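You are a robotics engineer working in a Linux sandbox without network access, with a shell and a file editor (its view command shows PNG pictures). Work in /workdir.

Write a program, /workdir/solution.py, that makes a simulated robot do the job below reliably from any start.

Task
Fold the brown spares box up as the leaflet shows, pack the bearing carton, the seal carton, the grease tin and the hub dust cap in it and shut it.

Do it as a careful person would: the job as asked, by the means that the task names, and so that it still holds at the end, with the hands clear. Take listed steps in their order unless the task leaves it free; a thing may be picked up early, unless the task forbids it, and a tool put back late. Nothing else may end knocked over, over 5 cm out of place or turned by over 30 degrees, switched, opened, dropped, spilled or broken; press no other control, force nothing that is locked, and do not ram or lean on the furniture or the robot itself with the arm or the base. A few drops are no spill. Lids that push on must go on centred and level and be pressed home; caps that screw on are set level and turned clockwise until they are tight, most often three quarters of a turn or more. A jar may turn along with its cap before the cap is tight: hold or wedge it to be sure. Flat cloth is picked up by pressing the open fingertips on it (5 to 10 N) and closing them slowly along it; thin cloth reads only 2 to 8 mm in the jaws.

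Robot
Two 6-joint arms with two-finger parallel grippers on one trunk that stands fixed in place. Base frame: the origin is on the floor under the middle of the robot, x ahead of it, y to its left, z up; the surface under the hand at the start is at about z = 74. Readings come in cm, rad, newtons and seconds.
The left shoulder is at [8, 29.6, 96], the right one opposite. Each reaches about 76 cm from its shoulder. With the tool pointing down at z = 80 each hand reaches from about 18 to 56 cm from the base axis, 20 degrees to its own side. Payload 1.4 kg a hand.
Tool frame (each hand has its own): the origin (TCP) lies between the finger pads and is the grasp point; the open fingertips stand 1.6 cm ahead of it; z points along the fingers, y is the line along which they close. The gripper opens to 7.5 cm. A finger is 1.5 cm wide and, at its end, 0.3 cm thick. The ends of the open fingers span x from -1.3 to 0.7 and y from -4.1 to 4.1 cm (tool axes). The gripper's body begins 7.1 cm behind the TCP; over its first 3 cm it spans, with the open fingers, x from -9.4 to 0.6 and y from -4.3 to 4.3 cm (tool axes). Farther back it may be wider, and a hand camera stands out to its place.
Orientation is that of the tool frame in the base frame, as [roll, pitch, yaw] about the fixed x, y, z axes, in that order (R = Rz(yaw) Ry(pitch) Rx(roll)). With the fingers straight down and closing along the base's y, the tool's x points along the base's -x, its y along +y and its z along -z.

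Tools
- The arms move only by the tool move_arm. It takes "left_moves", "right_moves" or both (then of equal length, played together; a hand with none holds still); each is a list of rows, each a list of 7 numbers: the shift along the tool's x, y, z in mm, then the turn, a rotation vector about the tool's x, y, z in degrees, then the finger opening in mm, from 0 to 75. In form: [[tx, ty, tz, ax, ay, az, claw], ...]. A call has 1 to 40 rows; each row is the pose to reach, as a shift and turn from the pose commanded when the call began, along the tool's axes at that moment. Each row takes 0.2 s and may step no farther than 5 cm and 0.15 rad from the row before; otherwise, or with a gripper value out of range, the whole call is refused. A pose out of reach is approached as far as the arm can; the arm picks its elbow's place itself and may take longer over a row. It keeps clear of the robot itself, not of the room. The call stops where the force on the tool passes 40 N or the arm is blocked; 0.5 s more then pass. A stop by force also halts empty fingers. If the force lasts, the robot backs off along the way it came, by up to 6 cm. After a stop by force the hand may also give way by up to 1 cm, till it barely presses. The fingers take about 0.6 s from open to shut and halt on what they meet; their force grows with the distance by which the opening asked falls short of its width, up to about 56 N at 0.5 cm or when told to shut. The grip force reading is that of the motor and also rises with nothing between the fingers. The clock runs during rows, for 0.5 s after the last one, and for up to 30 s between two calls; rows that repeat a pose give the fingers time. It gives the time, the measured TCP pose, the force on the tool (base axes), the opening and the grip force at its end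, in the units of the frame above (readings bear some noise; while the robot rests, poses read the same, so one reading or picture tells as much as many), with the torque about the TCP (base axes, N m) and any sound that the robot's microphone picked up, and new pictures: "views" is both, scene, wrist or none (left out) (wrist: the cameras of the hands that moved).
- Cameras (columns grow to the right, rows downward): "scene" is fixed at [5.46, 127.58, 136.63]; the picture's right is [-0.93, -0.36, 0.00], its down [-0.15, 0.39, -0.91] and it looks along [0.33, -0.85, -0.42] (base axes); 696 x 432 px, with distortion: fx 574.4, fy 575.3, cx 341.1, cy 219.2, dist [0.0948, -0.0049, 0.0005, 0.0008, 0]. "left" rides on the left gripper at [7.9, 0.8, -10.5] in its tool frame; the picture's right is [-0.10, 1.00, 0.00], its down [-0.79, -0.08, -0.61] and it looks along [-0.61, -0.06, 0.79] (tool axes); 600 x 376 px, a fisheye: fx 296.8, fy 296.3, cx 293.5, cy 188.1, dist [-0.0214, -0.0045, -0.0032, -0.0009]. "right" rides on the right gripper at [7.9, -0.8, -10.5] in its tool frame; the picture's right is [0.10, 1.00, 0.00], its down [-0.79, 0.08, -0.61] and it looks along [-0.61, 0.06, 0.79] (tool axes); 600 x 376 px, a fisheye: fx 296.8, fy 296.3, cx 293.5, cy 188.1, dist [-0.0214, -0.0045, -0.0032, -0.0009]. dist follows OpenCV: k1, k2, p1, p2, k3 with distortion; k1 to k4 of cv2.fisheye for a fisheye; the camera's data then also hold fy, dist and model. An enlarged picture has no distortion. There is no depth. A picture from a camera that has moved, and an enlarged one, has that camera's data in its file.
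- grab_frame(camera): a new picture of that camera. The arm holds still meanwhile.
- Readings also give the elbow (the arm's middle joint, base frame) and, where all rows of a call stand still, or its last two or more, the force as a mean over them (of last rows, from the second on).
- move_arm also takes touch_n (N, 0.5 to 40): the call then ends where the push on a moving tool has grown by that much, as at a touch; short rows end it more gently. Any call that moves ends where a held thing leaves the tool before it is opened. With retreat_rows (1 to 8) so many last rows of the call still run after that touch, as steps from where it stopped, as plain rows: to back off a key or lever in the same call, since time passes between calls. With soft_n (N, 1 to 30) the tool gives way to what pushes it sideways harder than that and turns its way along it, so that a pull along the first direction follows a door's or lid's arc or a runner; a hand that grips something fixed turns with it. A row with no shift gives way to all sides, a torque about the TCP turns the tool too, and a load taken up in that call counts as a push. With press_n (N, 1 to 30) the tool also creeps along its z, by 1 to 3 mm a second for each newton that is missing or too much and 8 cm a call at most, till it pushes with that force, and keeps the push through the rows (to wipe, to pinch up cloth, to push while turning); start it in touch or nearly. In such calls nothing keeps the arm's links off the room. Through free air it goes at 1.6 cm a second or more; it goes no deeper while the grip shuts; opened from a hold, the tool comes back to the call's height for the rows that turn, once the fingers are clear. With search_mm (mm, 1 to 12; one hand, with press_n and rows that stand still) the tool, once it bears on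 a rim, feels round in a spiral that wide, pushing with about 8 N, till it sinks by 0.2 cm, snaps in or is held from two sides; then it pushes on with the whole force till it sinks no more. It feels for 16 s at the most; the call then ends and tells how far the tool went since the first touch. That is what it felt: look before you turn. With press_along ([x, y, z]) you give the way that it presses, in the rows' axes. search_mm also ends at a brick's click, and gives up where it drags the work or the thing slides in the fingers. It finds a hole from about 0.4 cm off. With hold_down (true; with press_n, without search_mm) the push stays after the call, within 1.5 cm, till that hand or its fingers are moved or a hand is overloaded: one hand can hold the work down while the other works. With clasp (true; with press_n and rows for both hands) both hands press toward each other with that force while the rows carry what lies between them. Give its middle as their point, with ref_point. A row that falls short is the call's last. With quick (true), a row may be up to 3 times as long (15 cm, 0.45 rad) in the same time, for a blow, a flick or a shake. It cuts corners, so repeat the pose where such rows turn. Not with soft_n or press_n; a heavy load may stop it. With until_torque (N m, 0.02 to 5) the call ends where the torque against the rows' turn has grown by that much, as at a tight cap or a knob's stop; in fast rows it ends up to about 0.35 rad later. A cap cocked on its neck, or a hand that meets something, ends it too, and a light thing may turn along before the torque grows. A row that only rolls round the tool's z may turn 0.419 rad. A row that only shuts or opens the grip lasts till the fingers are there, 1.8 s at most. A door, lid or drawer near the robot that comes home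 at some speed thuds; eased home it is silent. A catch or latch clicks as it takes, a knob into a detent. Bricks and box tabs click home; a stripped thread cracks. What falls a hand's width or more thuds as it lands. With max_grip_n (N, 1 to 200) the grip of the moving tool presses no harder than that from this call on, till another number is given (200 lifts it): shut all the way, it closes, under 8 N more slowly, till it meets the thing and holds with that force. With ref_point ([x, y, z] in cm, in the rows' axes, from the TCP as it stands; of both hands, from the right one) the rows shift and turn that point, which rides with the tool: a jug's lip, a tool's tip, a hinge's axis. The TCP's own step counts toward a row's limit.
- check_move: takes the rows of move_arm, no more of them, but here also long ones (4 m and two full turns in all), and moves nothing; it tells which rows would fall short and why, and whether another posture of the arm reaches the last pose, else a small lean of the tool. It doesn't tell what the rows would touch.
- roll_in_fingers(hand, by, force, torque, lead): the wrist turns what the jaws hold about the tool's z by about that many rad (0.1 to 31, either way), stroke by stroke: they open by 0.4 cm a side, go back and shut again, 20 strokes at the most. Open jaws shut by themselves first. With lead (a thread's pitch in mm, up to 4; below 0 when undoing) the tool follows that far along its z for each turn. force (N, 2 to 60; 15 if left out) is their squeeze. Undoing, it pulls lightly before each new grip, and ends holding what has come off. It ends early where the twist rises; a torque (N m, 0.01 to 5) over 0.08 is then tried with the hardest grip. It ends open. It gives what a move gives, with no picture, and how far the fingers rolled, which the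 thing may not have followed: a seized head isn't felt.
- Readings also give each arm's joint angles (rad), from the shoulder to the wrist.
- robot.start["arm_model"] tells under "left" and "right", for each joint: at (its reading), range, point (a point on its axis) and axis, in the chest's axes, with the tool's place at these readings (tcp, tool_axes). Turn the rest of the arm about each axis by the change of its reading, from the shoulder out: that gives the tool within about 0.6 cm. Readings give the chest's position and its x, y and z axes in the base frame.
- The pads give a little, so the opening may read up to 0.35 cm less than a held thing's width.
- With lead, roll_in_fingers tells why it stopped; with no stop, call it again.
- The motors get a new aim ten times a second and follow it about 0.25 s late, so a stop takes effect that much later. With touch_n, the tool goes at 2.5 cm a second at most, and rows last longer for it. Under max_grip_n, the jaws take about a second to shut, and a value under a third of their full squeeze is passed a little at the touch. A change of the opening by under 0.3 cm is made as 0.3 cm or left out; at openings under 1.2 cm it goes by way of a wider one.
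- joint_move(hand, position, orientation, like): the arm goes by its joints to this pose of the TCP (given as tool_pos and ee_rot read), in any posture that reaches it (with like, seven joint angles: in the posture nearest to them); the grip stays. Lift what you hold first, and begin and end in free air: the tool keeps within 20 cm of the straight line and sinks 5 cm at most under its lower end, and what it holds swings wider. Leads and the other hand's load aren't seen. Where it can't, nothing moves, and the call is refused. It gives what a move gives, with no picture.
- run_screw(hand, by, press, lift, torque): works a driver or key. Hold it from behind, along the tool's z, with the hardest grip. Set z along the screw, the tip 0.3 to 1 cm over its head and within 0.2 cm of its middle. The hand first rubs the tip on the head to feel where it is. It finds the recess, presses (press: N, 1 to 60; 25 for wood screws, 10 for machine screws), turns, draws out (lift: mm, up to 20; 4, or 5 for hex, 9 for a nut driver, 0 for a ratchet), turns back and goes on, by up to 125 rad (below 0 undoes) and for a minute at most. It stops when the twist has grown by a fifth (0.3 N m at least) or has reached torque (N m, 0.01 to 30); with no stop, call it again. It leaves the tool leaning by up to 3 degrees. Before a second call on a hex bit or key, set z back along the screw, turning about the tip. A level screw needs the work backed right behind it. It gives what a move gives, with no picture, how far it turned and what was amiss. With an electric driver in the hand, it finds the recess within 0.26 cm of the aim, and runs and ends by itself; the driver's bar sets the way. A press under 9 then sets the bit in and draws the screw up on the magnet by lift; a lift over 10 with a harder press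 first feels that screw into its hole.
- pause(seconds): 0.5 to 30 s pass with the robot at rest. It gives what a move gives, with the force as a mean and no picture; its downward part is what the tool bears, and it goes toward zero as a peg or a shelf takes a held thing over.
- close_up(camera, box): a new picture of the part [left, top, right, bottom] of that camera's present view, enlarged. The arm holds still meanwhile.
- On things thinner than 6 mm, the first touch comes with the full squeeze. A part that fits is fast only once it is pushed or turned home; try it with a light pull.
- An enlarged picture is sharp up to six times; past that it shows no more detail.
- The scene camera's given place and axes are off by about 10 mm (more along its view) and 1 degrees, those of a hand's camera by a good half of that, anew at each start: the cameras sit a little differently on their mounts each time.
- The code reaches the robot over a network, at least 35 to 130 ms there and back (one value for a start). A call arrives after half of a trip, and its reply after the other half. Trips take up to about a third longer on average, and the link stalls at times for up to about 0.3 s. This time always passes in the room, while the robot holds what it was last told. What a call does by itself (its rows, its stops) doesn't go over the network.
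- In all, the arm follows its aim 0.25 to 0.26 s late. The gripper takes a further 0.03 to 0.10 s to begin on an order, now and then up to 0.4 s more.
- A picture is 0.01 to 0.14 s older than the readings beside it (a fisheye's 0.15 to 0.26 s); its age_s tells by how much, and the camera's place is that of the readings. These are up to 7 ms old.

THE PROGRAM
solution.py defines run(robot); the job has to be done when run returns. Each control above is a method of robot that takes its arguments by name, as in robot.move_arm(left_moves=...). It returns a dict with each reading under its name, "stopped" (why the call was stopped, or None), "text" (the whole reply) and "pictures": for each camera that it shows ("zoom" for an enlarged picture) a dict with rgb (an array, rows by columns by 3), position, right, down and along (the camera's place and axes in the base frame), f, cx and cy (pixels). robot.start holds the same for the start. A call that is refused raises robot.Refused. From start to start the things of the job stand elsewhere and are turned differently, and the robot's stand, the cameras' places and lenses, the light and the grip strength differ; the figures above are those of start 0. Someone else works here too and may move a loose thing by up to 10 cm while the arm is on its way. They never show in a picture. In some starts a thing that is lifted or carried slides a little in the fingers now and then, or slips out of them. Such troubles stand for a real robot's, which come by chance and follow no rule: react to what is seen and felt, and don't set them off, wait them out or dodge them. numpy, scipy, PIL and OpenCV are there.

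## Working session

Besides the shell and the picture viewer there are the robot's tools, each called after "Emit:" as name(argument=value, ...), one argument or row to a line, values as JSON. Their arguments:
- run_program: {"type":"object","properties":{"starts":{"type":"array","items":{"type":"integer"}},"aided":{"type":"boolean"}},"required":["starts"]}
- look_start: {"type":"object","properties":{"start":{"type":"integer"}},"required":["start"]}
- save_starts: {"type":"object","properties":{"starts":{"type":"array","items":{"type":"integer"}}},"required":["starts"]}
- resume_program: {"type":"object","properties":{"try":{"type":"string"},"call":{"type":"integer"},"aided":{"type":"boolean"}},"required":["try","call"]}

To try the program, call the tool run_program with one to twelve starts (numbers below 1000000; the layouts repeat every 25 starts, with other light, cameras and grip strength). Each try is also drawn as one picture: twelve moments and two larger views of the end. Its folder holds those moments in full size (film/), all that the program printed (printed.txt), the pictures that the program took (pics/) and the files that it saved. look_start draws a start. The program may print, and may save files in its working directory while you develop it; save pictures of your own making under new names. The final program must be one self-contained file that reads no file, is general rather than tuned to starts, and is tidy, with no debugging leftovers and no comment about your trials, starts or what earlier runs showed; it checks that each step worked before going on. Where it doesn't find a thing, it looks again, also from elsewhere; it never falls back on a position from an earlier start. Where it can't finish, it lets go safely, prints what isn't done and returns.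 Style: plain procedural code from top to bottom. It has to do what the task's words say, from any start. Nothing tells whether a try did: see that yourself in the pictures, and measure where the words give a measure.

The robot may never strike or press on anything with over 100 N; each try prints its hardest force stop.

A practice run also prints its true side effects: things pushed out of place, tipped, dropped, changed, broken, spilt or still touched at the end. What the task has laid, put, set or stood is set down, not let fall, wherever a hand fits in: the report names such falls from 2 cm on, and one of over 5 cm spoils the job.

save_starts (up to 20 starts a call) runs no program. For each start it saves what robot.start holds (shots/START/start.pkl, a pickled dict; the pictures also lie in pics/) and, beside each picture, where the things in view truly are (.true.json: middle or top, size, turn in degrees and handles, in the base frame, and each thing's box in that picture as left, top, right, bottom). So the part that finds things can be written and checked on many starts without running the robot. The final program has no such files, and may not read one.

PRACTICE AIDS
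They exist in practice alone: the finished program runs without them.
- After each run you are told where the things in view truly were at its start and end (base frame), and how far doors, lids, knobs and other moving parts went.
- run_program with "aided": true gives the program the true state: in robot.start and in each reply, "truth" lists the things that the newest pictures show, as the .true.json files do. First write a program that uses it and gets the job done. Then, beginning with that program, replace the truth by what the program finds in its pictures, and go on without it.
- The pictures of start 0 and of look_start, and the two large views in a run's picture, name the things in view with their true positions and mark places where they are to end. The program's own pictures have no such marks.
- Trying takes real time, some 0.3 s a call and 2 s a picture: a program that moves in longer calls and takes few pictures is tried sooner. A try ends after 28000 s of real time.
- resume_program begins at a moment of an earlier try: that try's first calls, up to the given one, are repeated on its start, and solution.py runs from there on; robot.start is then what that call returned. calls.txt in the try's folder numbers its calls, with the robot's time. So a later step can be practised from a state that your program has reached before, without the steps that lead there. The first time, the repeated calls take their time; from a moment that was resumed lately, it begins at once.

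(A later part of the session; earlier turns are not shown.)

```bash
cd /workdir; cat src/a_arm.py
```

```text
"""Fold the brown spares box as its leaflet shows, pack the four parts and shut it.

Lengths are in cm. The box frame has its origin on the table under the middle of the floor panel,
x toward the right side wall and y toward the lid.
"""
import re
from itertools import product

import cv2
import numpy as np
from scipy.ndimage import gaussian_filter, map_coordinates
from scipy.optimize import least_squares
from scipy.spatial.transform import Rotation

TABLE = 74.0
HANDS = ("left", "right")
SIDE = {"left": 1, "right": -1}
OTHER = {"left": "right", "right": "left"}
STATE = {}
ARM = {}


class Failed(Exception):
    """A step could not be done."""


# ---------------------------------------------------------------- geometry

def turn(vector):
    return cv2.Rodrigues(np.asarray(vector, float))[0]


def turn_vector(matrix):
    return Rotation.from_matrix(matrix).as_rotvec()


def about(axis, degrees):
    return turn(unit(axis) * np.radians(degrees))


def unit(vector):
    return np.asarray(vector, float) / np.linalg.norm(vector)


def pose(position, rotation=np.eye(3)):
    matrix = np.eye(4)
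    matrix[:3, :3], matrix[:3, 3] = rotation, position
    return matrix


def nudge(six):
    return pose(six[:3], turn(six[3:]))


def inverse(matrix):
    return pose(-matrix[:3, :3].T @ matrix[:3, 3], matrix[:3, :3].T)


def carry(matrix, points):
    return np.asarray(points, float) @ matrix[:3, :3].T + matrix[:3, 3]


def blend(a, b, share):
    return pose(a[:3, 3] + share * (b[:3, 3] - a[:3, 3]),
                a[:3, :3] @ turn(share * turn_vector(a[:3, :3].T @ b[:3, :3])))


def gap(a, b):
    """Distance and angle (rad) between two poses."""
    return np.linalg.norm(a[:3, 3] - b[:3, 3]), np.linalg.norm(turn_vector(a[:3, :3].T @ b[:3, :3]))


def on_table(x, y, yaw):
    return pose([x, y, TABLE], about(Z, yaw))


def wrap(degrees):
    return (degrees + 180) % 360 - 180


X, Y, Z = np.eye(3)
DOWN = np.diag([-1.0, 1.0, -1.0])

# ---------------------------------------------------------------- arm model

JOINT_RANGE = np.array([[-2.58, 3.01], [-1.53, 2.05], [0.45, 3.05], [-1.535, 1.535], [0.04, 3.1], [-2.059, 2.059]])
STIFFNESS = np.array([80.0, 80.0, 80.0, 10.0, 10.0, 10.0])
# Expected size of each error of an arm: foot (6), joint zeros (6), hand on the wrist (6), play (6), sag (6).
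ERROR_SIZE = np.r_[[0.5] * 3, [0.012] * 3, [0.012] * 6, [1.2] * 3, [0.06] * 3, [0.002] * 6,
                   0.0, 0.002, 0.002, 0.012, 0.012, 0.0] + 1e-6


def chain(hand, q):
    """Tool pose and joint axes (point, direction) of the ideal arm."""
    s = SIDE[hand]
    joints = [((6, 30 * s, 92), -s * Z, 0), ((8, 30 * s, 96), Y, 0), ((8, 30 * s, 122.4), Y, np.pi / 2),
              ((32.5, 30 * s, 128.4), Y, np.pi / 2), ((32.5, 30 * s, 121), s * X, np.pi / 2),
              ((32.5, 30 * s, 117.5), s * Z, 0)]
    link, axes = np.eye(4), []
    for (point, axis, zero), angle in zip(joints, q):
        axes.append((carry(link, point), link[:3, :3] @ axis))
        rotation = turn(axis * (angle - zero))
        link = link @ pose(point - rotation @ point, rotation)
    return link @ pose([28.1, 30 * s, 104.37], DOWN), axes


def joint_angles(hand, tool):
    """Joint angles of the ideal arm for a tool pose; the elbow is stretched where it is too far."""
    s = SIDE[hand]
    wrist = carry(tool, [-4.4, 0, -16.63]) - [6, 30 * s, 96]
    swing = np.arctan2(wrist[1], wrist[0])
    back = turn(-swing * Z)
    wrist, x, z = back @ wrist, back @ tool[:3, 0], back @ tool[:3, 2]
    link = unit([z[0], 0, z[2]])
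    reach = wrist - 7.4 * link - 2 * X
    upper, fore = 26.4, np.hypot(24.5, 6)
    bend = np.arccos(np.clip((reach[0] ** 2 + reach[2] ** 2 - upper ** 2 - fore ** 2) / (2 * upper * fore), -1, 1))
    q2 = np.arctan2(reach[0], reach[2]) - np.arctan2(fore * np.sin(bend), upper + fore * np.cos(bend))
    q3 = bend + np.arctan2(6, 24.5)
    q4 = np.arctan2(link[0], link[2]) % (2 * np.pi) - q2 - q3
    x0 = np.array([link[2], 0, -link[0]])
    return np.array([-s * swing, q2, q3, q4, np.pi / 2 + s * np.arcsin(z[1]),
                     -s * np.arctan2(x @ np.cross(z, x0), x @ x0)])


def slack(q):
    """How far the joints are from their ends (rad)."""
    return min(np.min(q - JOINT_RANGE[:, 0]), np.min(JOINT_RANGE[:, 1] - q))


def gravity_load(tool, axes):
    wrist = carry(tool, [-4.4, 0, -16.63])
    masses = [((axes[1][0] + axes[2][0]) / 2, 1.4, 2), ((axes[2][0] + axes[3][0]) / 2, 1.0, 3),
              ((axes[3][0] + wrist) / 2, 0.45, 4), (wrist + 5 * tool[:3, 2], 1.0, 6)]
    return np.array([sum(0.0981 * mass * ((at[0] - point[0]) * axis[1] - (at[1] - point[1]) * axis[0])
                         for at, mass, link in masses if link > j) for j, (point, axis) in enumerate(axes)])


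def leverage(hand, q, point):
    """Joint torques (N m) for each newton along the base axes at a point of the tool."""
    tool, axes = chain(hand, q)
    return np.array([np.cross(axis, carry(tool, point) - at) for at, axis in axes]) / 100


def true_tool(hand, q, lean, errors=None):
    """Where the tool really is at joint readings q, the joints having last moved the way of lean."""
    e = ARM[hand]["errors"] if errors is None else errors
    foot, wrist = pose([6, 30 * SIDE[hand], 92]), pose([-4.4, 0, -12])
    bent = q + e[6:12] + (e[18:24] - 0.002) * lean + e[24:30] * gravity_load(*chain(hand, q))
    return foot @ nudge(e[:6]) @ inverse(foot) @ chain(hand, bent)[0] @ wrist @ nudge(e[12:18]) @ inverse(wrist)


def solve(hand, target):
    """Joint readings at which the real tool is at the target."""
    ideal = target @ ARM[hand]["warp"]
    for _ in range(3):
        q = joint_angles(hand, ideal)
        ARM[hand]["warp"] = inverse(true_tool(hand, q, 0)) @ chain(hand, q)[0]
        ideal = target @ ARM[hand]["warp"]
    return joint_angles(hand, ideal)


def read_tool(hand):
    reading = STATE["reading"]
    return pose(reading[hand + "_tool_pos"], Rotation.from_euler("xyz", reading[hand + "_ee_rot"]).as_matrix())


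def read_joints(hand):
    return joint_angles(hand, read_tool(hand))


def read_lean(hand):
    return np.tanh((joint_angles(hand, ARM[hand]["command"]) - read_joints(hand)) / 0.006)


def tool_now(hand):
    return true_tool(hand, read_joints(hand), read_lean(hand))


def opening(hand):
    return STATE["reading"][hand + "_opening"]


# ---------------------------------------------------------------- motion

def call(name, **arguments):
    reply = getattr(STATE["robot"], name)(**arguments)
    if "time_s" in reply:
        STATE["reading"] = reply
    return reply


def start_arms(robot):
    STATE.update(robot=robot, reading=robot.start)
    for hand in HANDS:
        ARM[hand] = dict(errors=np.zeros(30), warp=np.eye(4), command=read_tool(hand), aim=read_tool(hand),
                         q=read_joints(hand), lean=np.zeros(6), grip=10 * min(opening(hand), 7.5),
                         push=np.zeros(3), touch=1.6 * Z, friction=np.array([0.005, 0.016, 0.012, 0.011, 0.009, 0.009]), lost=False)


def play(tracks, **options):
    """Run joint tracks {hand: [(q, grip, push), ...]}, one row per entry, leading each joint by its friction and load."""
    length = max(len(track) for track in tracks.values())
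    rows = {}
    for hand, track in tracks.items():
        arm, rows[hand] = ARM[hand], []
        for q, grip, push in track + track[-1:] * (length - len(track)):
            arm["lean"] = np.clip(arm["lean"] + (q - arm["q"]) / 0.002, -1, 1)
            arm["q"], arm["grip"], arm["push"] = q, grip, push
            led = q + (arm["friction"] + 0.002 - arm["errors"][18:24]) * arm["lean"]
            led = led + leverage(hand, q, arm["touch"]) @ push / STIFFNESS
            rows[hand].append((chain(hand, np.clip(led, *JOINT_RANGE.T))[0], grip))
    done = 0
    while done < length:
        steps, reached, at = {hand: [] for hand in rows}, [], {hand: ARM[hand]["command"] for hand in rows}
        for i in range(done, length):
            parts = int(max(max(np.divide(gap(at[hand], rows[hand][i][0]), (4.8, 0.145))) for hand in rows)) + 1
            reached += [i] * (parts - 1) + [i + 1]
            for hand in rows:
                goal, grip = rows[hand][i]
                steps[hand] += [(blend(at[hand], goal, (k + 1) / parts), grip) for k in range(parts)]
                at[hand] = goal
        moves = {}
        for hand in steps:
            shifts = [(inverse(ARM[hand]["command"]) @ goal, grip) for goal, grip in steps[hand][:40]]
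            moves[hand + "_moves"] = [[*map(float, 10 * shift[:3, 3]), *map(float, np.degrees(turn_vector(shift[:3, :3]))),
                                       float(grip)] for shift, grip in shifts]
            ARM[hand]["command"] = steps[hand][:40][-1][0]
        reply = call("move_arm", views="none", **moves, **options)
        done, stop = reached[:40][-1], reply["stopped"] or ""
        if stop or "out of reach" in reply["text"]:
            print("a move was cut short:", stop or "out of reach")
            for hand in steps:
                ARM[hand].update(command=read_tool(hand), lost=True)
            row = re.search(r"row (\d+)", stop)
            if "held thing left" in stop and row:
                done = reached[min(int(row[1]), len(reached)) - 1]
            else:
                for hand in steps:
                    ARM[hand].update(aim=tool_now(hand), q=read_joints(hand), push=np.zeros(3))
                return False
    return True


def find_command(hand):
    """After a stop the commanded pose is known only roughly: set it anew, in free air."""
    if ARM[hand]["lost"]:
        command = ARM[hand]["command"]
        call("joint_move", hand=hand, position=command[:3, 3].tolist(),
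             orientation=Rotation.from_matrix(command[:3, :3]).as_euler("xyz").tolist())
        ARM[hand]["lost"] = False


def go(paths, speed=8.0, rest=0, **options):
    """Follow straight lines through {hand: [pose or (pose, grip, push), ...]} at speed cm/s, the hands in step."""
    tracks = {hand: [] for hand in paths}
    now = {hand: (ARM[hand]["aim"], ARM[hand]["grip"], ARM[hand]["push"]) for hand in paths}
    for i in range(max(map(len, paths.values()))):
        goals = {}
        for hand, path in paths.items():
            goal = path[min(i, len(path) - 1)]
            goal = goal if isinstance(goal, tuple) else (goal,)
            goals[hand] = goal + now[hand][len(goal):]
        lengths = [max(*np.multiply(gap(now[hand][0], goal), (1, 14)), abs(grip - now[hand][1]) / 20,
                       np.linalg.norm(push - now[hand][2]) / 8) for hand, (goal, grip, push) in goals.items()]
        count = max(1, int(np.ceil(max(lengths) / (0.2 * speed) - 1e-6)))
        for hand, (goal, grip, push) in goals.items():
            for share in np.arange(1, count + 1) / count:
                q = solve(hand, blend(now[hand][0], goal, share))
                if slack(q) < -0.03:
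                    print(f"the {hand} hand is at the end of its reach", np.round(q, 2))
                tracks[hand].append((q, now[hand][1] + share * (grip - now[hand][1]), now[hand][2] + share * (push - now[hand][2])))
            ARM[hand]["aim"] = goal
        now = goals
    return play({hand: track + track[-1:] * rest for hand, track in tracks.items()}, **options)


def swing(goals, grips=None, rest=1):
    """Move freely to {hand: pose}, by the joints."""
    for hand in goals:
        find_command(hand)
    ends = {hand: solve(hand, goal) for hand, goal in goals.items()}
    count = 2 + int(max(max(np.abs(ends[hand] - ARM[hand]["q"]).max() / 0.12, gap(ARM[hand]["aim"], goal)[0] / 3.5)
                        for hand, goal in goals.items()))
    shares = [*np.arange(1, count) / count, 1 - 0.4 / count, 1 - 0.1 / count] + [1] * (1 + rest)
    tracks = {}
    for hand, goal in goals.items():
        begin, grip = ARM[hand]["q"], (grips or {}).get(hand, ARM[hand]["grip"])
        tracks[hand] = [(begin + share * (ends[hand] - begin), grip, np.zeros(3)) for share in shares]
        ARM[hand]["aim"] = goal
    return play(tracks)
```

```bash
cd /workdir; cat src/c_act.py
```

```text
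# ---------------------------------------------------------------- hand poses in the box frame

# Balls (x, y, z, radius) that hold the hand behind its fingers, in the tool frame.
HAND_BALLS = np.array([(x, y, -7.8, 1.3) for x in (-0.8, -4.4, -8) for y in (-4, 4)] +
                      [(-8.4, 0, -5.2, 1.5), (-4.4, 0, -10, 3), (-4.4, 0, -16.6, 3.8), (4, 0, -11, 1.8), (8.3, 0, -11.5, 1.8)])


def aim_at(at, along, camera, point=(0, 0, 1.6)):
    """Pose of a tool that points along a way, its camera to one side and its point at a place (all box frame)."""
    z = unit(along)
    x = unit(camera - np.dot(camera, z) * z)
    return box_frame() @ pose(at, np.column_stack([x, np.cross(z, x), z])) @ pose(-np.asarray(point, float))


def slant(toward, degrees):
    """A way that leans from straight down toward a level way."""
    return np.sin(np.radians(degrees)) * unit(toward) - np.cos(np.radians(degrees)) * Z


def raised(tool, height):
    return pose(height * Z) @ tool


def backed(tool, distance):
    return tool @ pose(-distance * Z)


def box_rims(skip=()):
    """Points along the edges of the panels, in the base frame."""
    frames, points = panel_frames(BOX["angles"]), []
    for name, panel in PANELS.items():
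        if name not in skip:
            corners = carry(box_frame() @ frames[name], panel["corners"])
            for a, b in zip(corners, np.roll(corners, 1, 0)):
                points += list(np.linspace(a, b, int(np.linalg.norm(b - a) / 1.5) + 1, endpoint=False))
    return np.array(points)


def room(hand, tool, rims):
    """How well a pose suits an arm: the least of its margins to joint ends, the robot's body, the table and the box."""
    q = joint_angles(hand, tool @ ARM[hand]["warp"])
    centres, radii = carry(tool, HAND_BALLS[:, :3]), HAND_BALLS[:, 3]
    link = about(Z, -SIDE[hand] * np.degrees(q[0])) @ about(Y, np.degrees(sum(q[1:4]))) @ Z
    centres, radii = np.vstack([centres, centres[8] - 7.4 * link]), np.r_[radii, 3.5]
    body = np.hypot(np.maximum(centres[:, 0] - 15.5, 0), np.maximum(centres[:, 2] - 89.5, 0)) - radii
    box = np.linalg.norm(centres[:, None] - rims, axis=2).min(1) - radii
    return min(25 * (slack(q) - 0.05), body.min() - 2, 5 * (np.min(centres[:, 2] - radii) - TABLE - 0.4), 4 * (box.min() - 0.4))


# ---------------------------------------------------------------- folding a panel whose neighbour lies on the table

def astride(way, at, tilt, point=(0, 0, 1.6)):
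    """Pose of jaws that close across a crease, the fingers tilted outward over it."""
    along = slant(way["out"], tilt) * np.cos(np.radians(way["lean"])) + way["toward"] * np.sin(np.radians(way["lean"]))
    return aim_at(at + way["shift"] * way["toward"], along, -way["toward"], point)


def on_panel(name, angle, inside):
    """The point so far inside the free edge of a panel that is folded by the angle."""
    panel, angles = PANELS[name], dict.fromkeys(PANELS, 0.0)
    angles[name] = angle
    return carry(panel_frames(angles)[name], panel["crease"] + (panel["length"] - inside) * panel["out"])


def springs_to(most):
    """The angle at which a crease stays after it was bent to the angle most."""
    return 0.6 * most - 10


def best_way(name, spots, places, leans, lean_cost):
    """The hand, its side, lean and place along the crease that leave the most room at the spots (point, tilt)."""
    out, home, best = PANELS[name]["out"], box_frame(), dict(margin=-99)
    shifts = [on_table(*place) @ inverse(home) for place in places]
    rims = [carry(shift, box_rims(skip=(name, "inner wall"))) for shift in shifts]
    span = 4 if name.endswith("side") else 2
    for hand, toward, lean, shift in product(HANDS, (np.cross(out, Z), np.cross(Z, out)), leans, (0, span, -span)):
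        way = dict(hand=hand, out=out, toward=toward, lean=lean, shift=shift)
        cost, margin = lean_cost * abs(lean) + 0.1 * abs(shift), 6
        for (at, tilt), i in product(spots, range(len(places))):
            if margin - cost > best["margin"]:
                margin = min(margin, room(hand, shifts[i] @ astride(way, at, tilt), rims[i]))
        if margin - cost > best["margin"]:
            best = dict(way, margin=margin - cost)
    return best


def way_to_pinch(name, place):
    spots = [(on_panel(name, 44, PANELS[name]["length"] / 2), 44), (on_panel(name, 0, 3.5) + 5 * Z, -5), (on_panel(name, 0, 3.5), -5)]
    return best_way(name, spots, [place], (0, 10, -10, 20), 0.1)


def way_to_bend(name, place, most):
    begin = BOX["angles"][name]
    first = (on_panel(name, begin, 1.2), max(begin - 90, -22))
    spots = [(on_panel(name, most, 2), most - 90), (first[0] + 4 * Z, first[1]), first, (on_panel(name, 105, 2), 15)]
    return best_way(name, spots, [place], (0, 15, -15, 30), 0.04)


def inner_tip(way, width):
    """The middle of the rounded end of the finger on the neighbour's side, in the tool frame."""
    side = -np.sign((inverse(box_frame()) @ astride(way, 0 * Z, 0))[:3, 1] @ way["out"])
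    return np.array([0.5 * np.sign(way["lean"]), side * (width / 2 + 0.16), 1.44])


def clear_for(hand, tool, grip):
    """Send the other hand to its rest and bring this one to a pose."""
    if gap(ARM[OTHER[hand]]["aim"], rest_pose(OTHER[hand]))[0] > 2:
        swing({OTHER[hand]: rest_pose(OTHER[hand])}, rest=0)
    swing({hand: tool}, {hand: grip})


def squeeze(hand):
    return STATE["reading"][hand + "_finger_force"]


def pinch_up(name, way):
    """Press one fingertip on the neighbour, close the other on the panel's edge and tilt the hand, which lifts the edge."""
    hand, out, edge, length = way["hand"], way["out"], on_panel(name, 0, 0), PANELS[name]["length"]
    inward, width, shut = -box_frame()[:3, :3] @ out, min(length + 1.4, 6.9), 10 * length - 7
    wide = width + 0.6

    def at(height, tilt, width, inside):
        return astride(way, edge - (inside + 0.16) * out + (height + 0.01) * Z, tilt, inner_tip(way, width))

    clear_for(hand, at(8, -5, wide, width), 10 * wide)
    ARM[hand]["touch"] = inner_tip(way, 3)
    go({hand: [at(1.2, -5, wide, width)]})
    go({hand: [at(0.5, -4.5, wide, width)] + [(at(0.4, -3.5, wide, width), 10 * wide, -push * Z) for push in (6, 13, 19, 23, 26)]},
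       speed=3, rest=1)
    go({hand: [(at(0.4, -3.5, width, width), shut)]}, speed=30, rest=5, max_grip_n=20)
    for tilt, press, push, rest in ((3, 26, 7, 0), (11, 26, 7, 0), (20, 26, 5, 3), (44, 20, 1, 1), (24, 16, 0, 0)):
        width = opening(hand)
        ARM[hand]["touch"] = inner_tip(way, width)
        go({hand: [(at(0.3, tilt, width, width + 0.008 * tilt), shut, push * inward - press * Z)]}, speed=4, rest=rest)
        tell(f"t{tilt}", hand)  # dev
        if opening(hand) < shut / 10 + 0.08:
            break
    width = opening(hand)
    go({hand: [(at(0.3, tilt, width, width + 0.3), 10 * width + 2, -8 * Z), (at(0.3, tilt, width + 1.5, width + 0.3), 10 * width + 15),
               (at(0.4, tilt, width + 1.5, width + 0.3), 10 * width + 15, 0 * Z), at(4, 10, width + 1.5, width + 0.3)]}, speed=6)
    ARM[hand]["touch"] = 1.6 * Z


def face_grip(name, way, angle):
    """Pose that holds a panel by its faces at an angle; below 68 degrees the jaws scissor it."""
    tilt = max(angle - 90, -22)
    across = 2.0 * np.sin(np.radians(90 + tilt - angle))
    return astride(way, on_panel(name, angle, 2.0) + across / 2 * slant(way["out"], 90 + tilt), tilt)


def grip_and_bend(name, way, most):
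    """Take a lifted panel by its faces and bend it to the angle most."""
    hand, begin, press = way["hand"], BOX["angles"][name], -6 * Z
    tool, width = face_grip(name, way, begin), 20 * np.sin(np.radians(max(68 - begin, 0)))
    clear_for(hand, raised(backed(tool, 2.5), 3), width + 16)
    go({hand: [backed(tool, 2.5), tool]}, speed=5, rest=1)
    go({hand: [(tool, width + 3), (tool, 0, press / 2)]}, speed=4, rest=1, max_grip_n=20)
    tell("closed", hand)  # dev
    go({hand: [(face_grip(name, way, angle), 0, press) for angle in np.linspace(begin, max(begin, 68), 7)[1:]]}, speed=4, max_grip_n=200)
    go({hand: [face_grip(name, way, angle) for angle in np.linspace(max(begin, 68), most, 10)[1:]]}, speed=7, rest=3)
    tell("most", hand)  # dev


def let_spring(name, way, most):
    hand, last = way["hand"], max(springs_to(most) + 8, 68)
    tool = face_grip(name, way, last)
    go({hand: [face_grip(name, way, angle) for angle in np.linspace(most, last, 6)[1:]] +
        [(tool, 0, 0 * Z), (tool, 35), tool, backed(tool, 4)]}, speed=8)
    BOX["angles"][name] = springs_to(most)


def move_box(goal, handles):
    """Take a standing panel and slide the box along the table to a place."""
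    begin = BOX["place"].copy()
    change = np.r_[goal[:2] - begin[:2], wrap(goal[2] - begin[2])]
    places = [begin + share * change for share in np.linspace(0, 1, 9)]
    ways = []
    for name in handles:
        spot = (on_panel(name, BOX["angles"][name], 2), BOX["angles"][name] - 90)
        ways.append((best_way(name, [spot, (spot[0] + 5 * Z, spot[1])], places[::4], (0, 15, -15, 30), 0.04), spot))
    way, spot = max(ways, key=lambda entry: entry[0]["margin"])
    hand, tool = way["hand"], astride(way, *spot)
    print("move", way, spot)  # dev
    clear_for(hand, raised(backed(tool, 3.5), 2), 35)
    go({hand: [backed(tool, 3.5), tool, (tool, 0)]}, speed=6, rest=2, max_grip_n=200)
    path = [on_table(*place) @ inverse(box_frame()) @ tool for place in places]
    go({hand: [raised(tool, 0.15) for tool in path] + path[-1:]}, speed=9, rest=2)
    tell("moved", hand)  # dev
    go({hand: [(path[-1], 30), backed(path[-1], 5)]})
    BOX["place"] = places[-1]


def hold_down(hand, at, force, along, camera):
    """Press the shut fingertips on a point of the box and leave them there."""
    tool = aim_at(np.asarray(at, float), along, camera)
    ARM[hand]["touch"] = 1.6 * Z
    swing({hand: raised(tool, 8)}, {hand: 0}, rest=0)
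    go({hand: [raised(tool, 1)]})
    go({hand: [tool] + [(tool, 0, -share * force * Z) for share in (0.3, 0.6, 1)]}, speed=4)


def let_go(hand):
    tool = ARM[hand]["aim"]
    go({hand: [(tool, 0, 0 * Z), raised(tool, 8)]})


def ear_grip(name, angle, flip):
    """Pose that holds an ear by its faces from above, the camera toward the ear's end (flip 1) or its crease (-1)."""
    panel = PANELS[name]
    side = panel["parent"]
    frame = panel_frames({**BOX["angles"], name: angle, side: 87})[name]
    up = PANELS[side]["out"]
    at = carry(frame, panel["crease"] + (3.8 + 0.5 * flip) * panel["out"] + 0.8 * up)
    return aim_at(at, frame[:3, :3] @ -up, flip * frame[:3, :3] @ panel["out"])


def turn_ear(name, hand, most):
    """Roll an ear inward as far as the wrist allows, at most to the angle most."""
    begin, rims, best = BOX["angles"][name], box_rims(), (0, 0)
    for flip in (1, -1):
        reach = 0
        for angle in np.linspace(begin, most, 16):
            tool = ear_grip(name, angle, flip)
            if min(room(hand, tool, rims), room(hand, raised(tool, 3), rims)) < 0.5:
                break
            reach = angle
        print("  ear", name, hand, flip, round(reach))  # dev
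        best = max(best, (reach, flip))
    most, flip = best
    if most < begin + 30:
        raise Failed(f"the {name} is out of reach")
    tool = ear_grip(name, begin, flip)
    swing({hand: raised(tool, 6)}, {hand: 32}, rest=0)
    go({hand: [backed(tool, 2.5), tool, (tool, 0)]}, speed=6, rest=2, max_grip_n=200)
    go({hand: [ear_grip(name, angle, flip) for angle in np.linspace(begin, most, 16)[1:]]}, speed=9, rest=3)
    tell("most", hand)  # dev
    last = springs_to(most) + 5
    tool = ear_grip(name, last, flip)
    go({hand: [ear_grip(name, angle, flip) for angle in np.linspace(most, last, 7)[1:]] + [(tool, 24), tool, backed(tool, 5)]}, speed=9)
    BOX["angles"][name] = springs_to(most)
```

```bash
cd /workdir; cat src/b_see.py
```

```text
# ---------------------------------------------------------------- the box as hinged panels

def box_panels():
    """Each panel's parent, the middle of its crease, the way out from the crease, its length and its corners, all flat."""
    def both(half):
        return half + [(-x, y) for x, y in half[::-1]]

    rows = [("floor", None, (0, 0), Y, both([(8.65, -9.15), (8.65, 9.15)])),
            ("front wall", "floor", (0, -9.15), -Y, both([(8.8, -14.47), (8.8, -9.15)])),
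            ("wall top", "front wall", (0, -14.47), -Y, both([(8.36, -15.13), (8.8, -14.47)])),
            ("inner wall", "wall top", (0, -15.13), -Y, both([(3.0, -20.24), (3.2, -20.54), (6.33, -20.54), (6.53, -20.24),
                                                              (8.09, -20.24), (8.36, -15.13)])),
            ("back wall", "floor", (0, 9.15), Y, both([(8.63, 9.15), (8.63, 14.46)])),
            ("lid", "back wall", (0, 14.46), Y, both([(8.24, 14.46), (8.24, 31.75)])),
            ("lid flap", "lid", (0, 31.75), Y, both([(7.77, 31.75), (6.57, 36.3)]))]
    for side, s in (("right", 1), ("left", -1)):
        ear = [(9, 8.82), (13.77, 8.82), (13.77, 12.83), (12.77, 14.8), (9, 14.8)]
        wing = [(8.17, 15.14), (9, 15.34), (10, 15.93), (10.9, 16.97), (12.7, 20.13), (12.7, 29.43), (8.17, 31.02)]
        for name, parent, crease, out, corners in [
                ("side", "floor", (8.65, 0), X, [(8.65, -8.82), (13.95, -8.82), (13.95, 8.82), (8.65, 8.82)]),
                ("front ear", side + " side", (11.4, -8.82), -Y, [(x, -y) for x, y in ear[::-1]]),
                ("back ear", side + " side", (11.4, 8.82), Y, ear), ("lid wing", "lid", (8.17, 24.8), X, wing)]:
            rows.append((f"{side} {name}", parent, (s * crease[0], crease[1]), out * [s, 1, 1],
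                         [(s * x, y) for x, y in corners[::s]]))
    panels = {}
    for name, parent, crease, out, corners in rows:
        crease, corners = np.r_[crease, 0.15], np.c_[corners, np.full(len(corners), 0.15)]
        length = {"wall top": 5.77, "inner wall": 5.11}.get(name, np.max((corners - crease) @ out))
        panels[name] = dict(parent=parent, crease=crease, out=out, length=length, corners=corners)
    return panels


PANELS = box_panels()
BOX = dict(angles=dict.fromkeys(PANELS, 0.0))


def box_frame():
    return on_table(*BOX["place"])


def panel_frames(angles):
    """What carries each panel from its flat place to its folded place, in the box frame."""
    frames = {None: np.eye(4)}
    for name, panel in PANELS.items():
        rotation = about(np.cross(panel["out"], Z), angles[name])
        frames[name] = frames[panel["parent"]] @ pose(panel["crease"] - rotation @ panel["crease"], rotation)
    return frames


# ---------------------------------------------------------------- cameras

def camera_pose(picture):
    u, _, v = np.linalg.svd(np.array([picture["right"], picture["down"], picture["along"]], float).T)
    return pose(picture["position"], u @ v)


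def project(picture, camera, points):
    local = (np.asarray(points, float) - camera[:3, 3]) @ camera[:3, :3]
    k = picture.get("dist")
    if picture.get("model") == "fisheye":
        radius = np.hypot(local[..., 0], local[..., 1]) + 1e-9
        angle = np.arctan2(radius, local[..., 2])
        a = np.minimum(angle, 1.1) ** 2
        x, y = (local[..., i] * angle * (1 + a * (k[0] + a * (k[1] + a * (k[2] + a * k[3])))) / radius for i in (0, 1))
    else:
        x, y = (local[..., i] / np.maximum(local[..., 2], 1e-3) for i in (0, 1))
        if k is not None and len(k):
            a = np.minimum(x * x + y * y, 2)
            gain = 1 + a * (k[0] + a * (k[1] + a * k[4]))
            x, y = x * gain + 2 * k[2] * x * y + k[3] * (a + 2 * x * x), y * gain + k[2] * (a + 2 * y * y) + 2 * k[3] * x * y
    return np.stack([picture["f"] * x + picture["cx"], picture.get("fy", picture["f"]) * y + picture["cy"]], -1)


def camera_now(name):
    return STATE["scene"] if name == "scene" else tool_now(name) @ ARM[name]["mount"]


def snap(name):
    """A new picture, with the camera's best known pose."""
    picture = call("grab_frame", camera=name)["pictures"][name]
    return dict(picture, name=name, camera=camera_now(name))


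def enlarge(name, points):
    """An enlarged picture of the part of a camera's view that holds the points."""
    whole = STATE["robot"].start["pictures"][name]
    height, width = whole["rgb"].shape[:2]
    pixels = project(whole, camera_now(name), points)
    low = np.clip(pixels.min(0), 0, [width - 40, height - 40])
    high = np.clip(pixels.max(0), low + 40, [width, height])
    picture = call("close_up", camera=name, box=[*map(int, low), *map(int, high)])["pictures"]["zoom"]
    return dict(picture, name=name, camera=camera_now(name))


def top_view(picture, xs, ys, z):
    """The picture as laid on the level plane at height z, indexed by x and y; black where it doesn't reach."""
    grid = np.stack([*np.meshgrid(xs, ys, indexing="ij"), np.full((len(xs), len(ys)), z)], -1)
    pixels = project(picture, picture["camera"], grid).astype(np.float32)
    return cv2.remap(picture["rgb"], pixels[..., 0], pixels[..., 1], cv2.INTER_LINEAR)


def card_and_table(rgb):
    r, g, b = np.moveaxis(rgb.astype(np.float32), -1, 0)
    card = (r > 1.18 * b) & (g > 1.06 * b) & (r > 1.04 * g) & (r < 1.6 * g) & (r > 50)
    return card, (b > 1.12 * r) & (b > 40)


# ---------------------------------------------------------------- the flat blank and the calibration of the arms

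HALF_OUTLINE = np.array([
    (0, -20.24), (3.0, -20.24), (3.2, -20.54), (6.33, -20.54), (6.53, -20.24), (8.09, -20.24), (8.36, -15.13),
    (8.8, -14.6), (9, -14.8), (12.77, -14.8), (13.77, -12.83), (13.77, -8.82), (13.95, -8.82), (13.95, 8.82),
    (13.77, 8.82), (13.77, 12.83), (12.77, 14.8), (9, 14.8), (9, 15.34), (10, 15.93), (10.9, 16.97), (12.7, 20.13),
    (12.7, 29.43), (8.25, 31.02), (8.24, 31.75), (7.77, 31.75), (6.57, 36.3), (0, 36.3)])
OUTLINE = np.vstack([HALF_OUTLINE, HALF_OUTLINE[::-1] * [-1, 1]])


def outline_samples():
    points, normals = [], []
    for a, b in zip(OUTLINE, OUTLINE[1:]):
        for distance in np.arange(0.4, np.linalg.norm(b - a) - 0.3, 0.5):
            along = unit(b - a)
            x, y = a + distance * along
            if not (8.9 < abs(x) < 10.5 and 14 < y < 17):
                points.append([x, y, 0.3])
                normals.append([along[1], -along[0], 0])
    return np.array(points), np.array(normals)


def outline_edges(picture, camera, reach):
    """Where the card meets the table, within reach pixels of the outline; camera is in the box frame."""
    warmth = gaussian_filter(picture["rgb"][..., 0].astype(np.float32) - picture["rgb"][..., 2], 0.7)
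    points, normals = outline_samples()
    points[np.sum((camera[:3, 3] - points) * normals, 1) > 0, 2] = 0.17
    pixels = project(picture, camera, points)
    along = project(picture, camera, points + 0.05 * np.cross(Z, normals)) - pixels
    across = along[:, ::-1] * [1, -1] / (np.linalg.norm(along, axis=1)[:, None] + 1e-9)
    across *= np.sign(np.sum((project(picture, camera, points + 0.05 * normals) - pixels) * across, 1))[:, None]
    offsets = np.arange(-reach - 3, reach + 3.01, 0.5)
    scan = pixels[:, None] + across[:, None] * offsets[:, None]
    value = map_coordinates(warmth, [scan[..., 1], scan[..., 0]], order=1, cval=np.nan)
    drop = np.nan_to_num(np.where((value[:, :-12] > 15) & (value[:, 12:] < -10), value[:, 4:-8] - value[:, 8:-4], 0))
    best = np.clip(drop.argmax(1), 1, drop.shape[1] - 2)
    before, peak, after = (drop[np.arange(len(best)), best + i] for i in (-1, 0, 1))
    found = (peak > 18) & (peak >= before) & (peak >= after)
    offset = offsets[best + 6] + 0.25 * (before - after) / np.minimum(before - 2 * peak + after, -1e-6)
    return points[found], (pixels + across * offset[:, None])[found], across[found]


def fit_camera(picture, guess, reaches=(40, 30, 20, 10, 5, 3, 2)):
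    """The camera's pose in the box frame from the flat blank's outline, its covariance and the edges that fit."""
    six = np.zeros(6)
    for reach in reaches:
        points, pixels, across = outline_edges(picture, guess @ nudge(six), reach)

        def misses(six):
            return np.r_[np.sum((project(picture, guess @ nudge(six), points) - pixels) * across, 1),
                         0.2 * six[:3], 4 * six[3:]]

        fit = least_squares(misses, six, loss="cauchy", f_scale=max(reach / 5, 0.5))
        six = fit.x
    return guess @ nudge(six), 0.6 * np.linalg.inv(fit.jac.T @ fit.jac), int(np.sum(np.abs(fit.fun[:-6]) < 0.8))


def search_blank(picture):
    """The camera's pose in the box frame, with no guess of where the blank lies, and the edges that fit."""
    xs, ys = np.arange(-15, 110, 0.8), np.arange(-85, 85, 0.8)
    card, table = card_and_table(top_view(picture, xs, ys, TABLE + 0.3))
    seen = card.astype(np.float32) - table
    hits = []
    for yaw in range(0, 360, 4):
        shape = np.zeros((91, 91), np.uint8)
        corners = (OUTLINE - [0, 8]) @ about(Z, yaw)[:2, :2].T / 0.8 + 45
        cv2.fillPoly(shape, [np.round(corners[:, ::-1]).astype(np.int32)], 1)
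        score = cv2.matchTemplate(seen, 2 * shape.astype(np.float32) - cv2.dilate(shape, np.ones((9, 9))), cv2.TM_CCORR)
        i, j = np.unravel_index(score.argmax(), score.shape)
        hits.append((score.max(), yaw, on_table(xs[i + 45], ys[j + 45], yaw) @ pose(-8 * Y)))
    best = max(hits, key=lambda hit: hit[0])
    turned = max((hit for hit in hits if abs(wrap(hit[1] - best[1])) > 150), key=lambda hit: hit[0])
    fits = [fit_camera(picture, inverse(hit[2]) @ picture["camera"]) for hit in (best, turned)]
    return max(fits, key=lambda fit: fit[2])


def find_fingertips(hand):
    """Correct the camera's place on the hand by where the open fingertips show against the card."""
    mount, half = ARM[hand]["mount"], opening(hand) / 2 + 0.156
    tips = np.array([[0.55, -half, 1.43], [0.55, half, 1.43]])
    picture = enlarge(hand, carry(tool_now(hand), [tip + [dx, dy, 0] for tip in tips for dx in (-3, 3) for dy in (-2, 2)]))
    red = gaussian_filter(picture["rgb"][..., 0].astype(np.float32), 1.0)
    scale, seen = picture["f"] / 14, []
    card = card_and_table(cv2.blur(picture["rgb"], (5, 5)))[0]
    _, labels = cv2.connectedComponents(cv2.morphologyEx((~card).astype(np.uint8), cv2.MORPH_OPEN, np.ones((7, 7))))
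    for column, row in project(picture, mount, tips):
        left, top = max(int(column - 2.2 * scale), 0), max(int(row - 2.2 * scale), 0)
        part = labels[top:int(row + 2.2 * scale), left:int(column + 2.2 * scale)]
        rows, columns = np.nonzero(part == np.bincount(part[-1], minlength=2)[1:].argmax() + 1)
        if len(rows) < 200 or rows.min() < 0.4 * scale:
            return False
        left, top = left + int(columns[rows.argmin()] - 0.4 * scale), top + int(rows.min() - 0.3 * scale)
        part = red[top:top + int(0.9 * scale), max(left, 0):left + int(0.9 * scale)]
        dark, bright = np.percentile(part, 5), np.median(part[:int(0.2 * scale)])
        rows, columns = np.nonzero(part < (dark + bright) / 2)
        if bright < 1.4 * dark or left < 0 or rows.min() < 2:
            return False
        end = rows < rows.min() + 0.2 * scale
        seen.append([left + columns[end].mean(), top + rows[end].mean()])
    fit = least_squares(lambda six: np.r_[(project(picture, mount @ nudge(six), tips) - seen).ravel() / 0.5,
                                          six[:3] / 0.8, six[3:] / 0.008], np.zeros(6))
    if fit.cost < 15:
        ARM[hand]["mount"] = mount @ nudge(fit.x)
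        for view in STATE["views"]:
            view["age"] = 0
        adjust()
    return fit.cost < 15


def adjust():
    """Fit the errors of both arms and the blank's places to all views of the flat blank."""
    views, places = STATE["views"], STATE["places"]
    size = np.r_[ERROR_SIZE, ERROR_SIZE, np.tile([30.0, 30.0, 60.0], len(places))]
    values = np.r_[ARM["left"]["errors"], ARM["right"]["errors"], np.ravel(places)]
    mean = np.r_[np.zeros(60), np.ravel(places)]

    def miss(view, values):
        hand, first = view["hand"], 30 * HANDS.index(view["hand"])
        camera = true_tool(hand, view["q"], view["lean"], values[first:first + 30]) @ ARM[hand]["mount"]
        off = inverse(on_table(*values[60:].reshape(-1, 3)[view["place"]]) @ view["camera"]) @ camera
        return view["weight"] @ np.r_[off[:3, 3], turn_vector(off[:3, :3])]

    for _ in range(3):
        normal, pull = np.diag(size ** -2), (mean - values) / size ** 2
        for view in views:
            first, now = 30 * HANDS.index(view["hand"]), miss(view, values)
            if "slope" not in view or view["age"] < 6:
                view["slope"] = np.zeros((6, 33))
                view["free"] = np.r_[first:first + 30, 60 + 3 * view["place"] + np.arange(3)]
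                for k, index in enumerate(view["free"]):
                    view["slope"][:, k] = (miss(view, values + 1e-5 * (np.arange(len(values)) == index)) - now) / 1e-5
            view["age"] += 1
            view["miss"] = np.linalg.norm(now)
            trust = 1 / (1 + (view["miss"] / 5) ** 2) if view["age"] > 2 else 1
            normal[np.ix_(view["free"], view["free"])] += trust * view["slope"].T @ view["slope"]
            pull[view["free"]] -= trust * view["slope"].T @ now
        values = values + np.linalg.solve(normal, pull)
    ARM["left"]["errors"], ARM["right"]["errors"] = values[:30], values[30:60]
    places[:] = values[60:].reshape(-1, 3).tolist()
    BOX["place"] = np.array(places[-1])
    for hand in HANDS:
        ARM[hand]["aim"] = true_tool(hand, ARM[hand]["q"], 0)


def sight_blank(hand):
    """Add a view of the flat blank to the calibration. A blank that has moved gets a new place."""
    picture, places = snap(hand), STATE["places"]
    known = sum(view["hand"] == hand for view in STATE["views"])
    camera, spread, edges = fit_camera(picture, inverse(box_frame()) @ picture["camera"]) if places else (None, None, 0)
    if edges < 110:
        camera, spread, edges = max((camera, spread, edges), search_blank(picture), key=lambda fit: fit[2])
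    if edges < 70:
        return False
    frame = picture["camera"] @ inverse(camera)
    if not places or STATE["blank moved"] or (known >= 3 and gap(frame, box_frame())[0] > 2.0):
        places.append([frame[0, 3], frame[1, 3], np.degrees(np.arctan2(frame[1, 0], frame[0, 0]))])
        STATE["blank moved"] = False
    spread = spread + np.diag(np.r_[[0.05] * 3, [0.0015] * 3] ** 2)
    STATE["views"].append(dict(hand=hand, q=read_joints(hand), lean=read_lean(hand), camera=camera, age=0,
                               place=len(places) - 1, weight=np.linalg.cholesky(np.linalg.inv(spread)).T))
    adjust()
    return True




def hand_pose(hand, tip, lean_out=0.0, lean_side=0.0, roll=0.0):
    """Fingertips at a point, turned in degrees from pointing down with the camera toward the shoulder."""
    swing = np.degrees(np.arctan2(tip[1] - 30 * SIDE[hand], tip[0] - 6))
    return pose(tip, about(Z, swing) @ about(Y, -lean_out) @ about(X, lean_side) @ about(Z, roll) @ DOWN) @ pose(-1.6 * Z)


def rest_pose(hand):
    return hand_pose(hand, [30, 36 * SIDE[hand], 98])


def learn_friction(hand):
    arm = ARM[hand]
    lag = (joint_angles(hand, arm["command"]) - read_joints(hand)) * arm["lean"]
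    arm["lags"].append(np.where(np.abs(arm["lean"]) == 1, lag, arm["friction"]))
    arm["friction"] = np.clip(0.92 * np.median(arm["lags"], 0), 0.002, 0.04)


def calibrate():
    """Look at the flat blank from several postures of each arm, and at the fingertips."""
    STATE.update({"views": [], "places": [], "blank moved": False})
    STATE["scene"] = camera_pose(STATE["robot"].start["pictures"]["scene"])
    for hand in HANDS:
        ARM[hand]["mount"] = inverse(read_tool(hand)) @ camera_pose(STATE["robot"].start["pictures"][hand])
        ARM[hand]["lags"] = [ARM[hand]["friction"]]
    swing({hand: rest_pose(hand) for hand in HANDS}, dict(left=75, right=75))
    postures = [((32, 10, 99), 0, 0, 35), ((36, 2, 90), 10, 0, 0), ((42, 12, 88), 15, 20, 75),
                ((40, -4, 87), 25, -20, -60), ((30, 4, 86), 0, -25, 20), ((44, 4, 88), 35, 25, -20),
                ((40, 14, 86), 5, -15, -70), ((36, -6, 88), 20, 10, 85)]
    for hand in HANDS:
        s = SIDE[hand]
        for (x, y, z), lean_out, lean_side, roll in postures:
            swing({hand: hand_pose(hand, [x, y * s, z], lean_out, lean_side * s, roll * s)}, rest=2)
            learn_friction(hand)
            sight_blank(hand)
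        if sum(view["hand"] == hand for view in STATE["views"]) < 5:
            raise Failed("the flat box was not found")
        for y in (1, 23, 4, 20):
            spot = carry(box_frame(), y * Y)
            away = spot - [6, 30 * s, TABLE]
            lean_out = np.clip(3 * (np.linalg.norm(away) - 42), 0, 45)
            tip = spot + 5 * (np.cos(np.radians(lean_out + 30)) * Z - np.sin(np.radians(lean_out + 30)) * unit(away))
            goal = hand_pose(hand, tip + 1.5 * Z, lean_out)
            if slack(solve(hand, goal)) > 0.03:
                swing({hand: raised(goal, 4)})
                go({hand: [goal]}, rest=2)
                found = find_fingertips(hand)
                sight_blank(hand)
                go({hand: [raised(goal, 5)]})
                if found:
                    break
        else:
            raise Failed(f"the {hand} fingertips were not seen")
        swing({hand: rest_pose(hand)})
```

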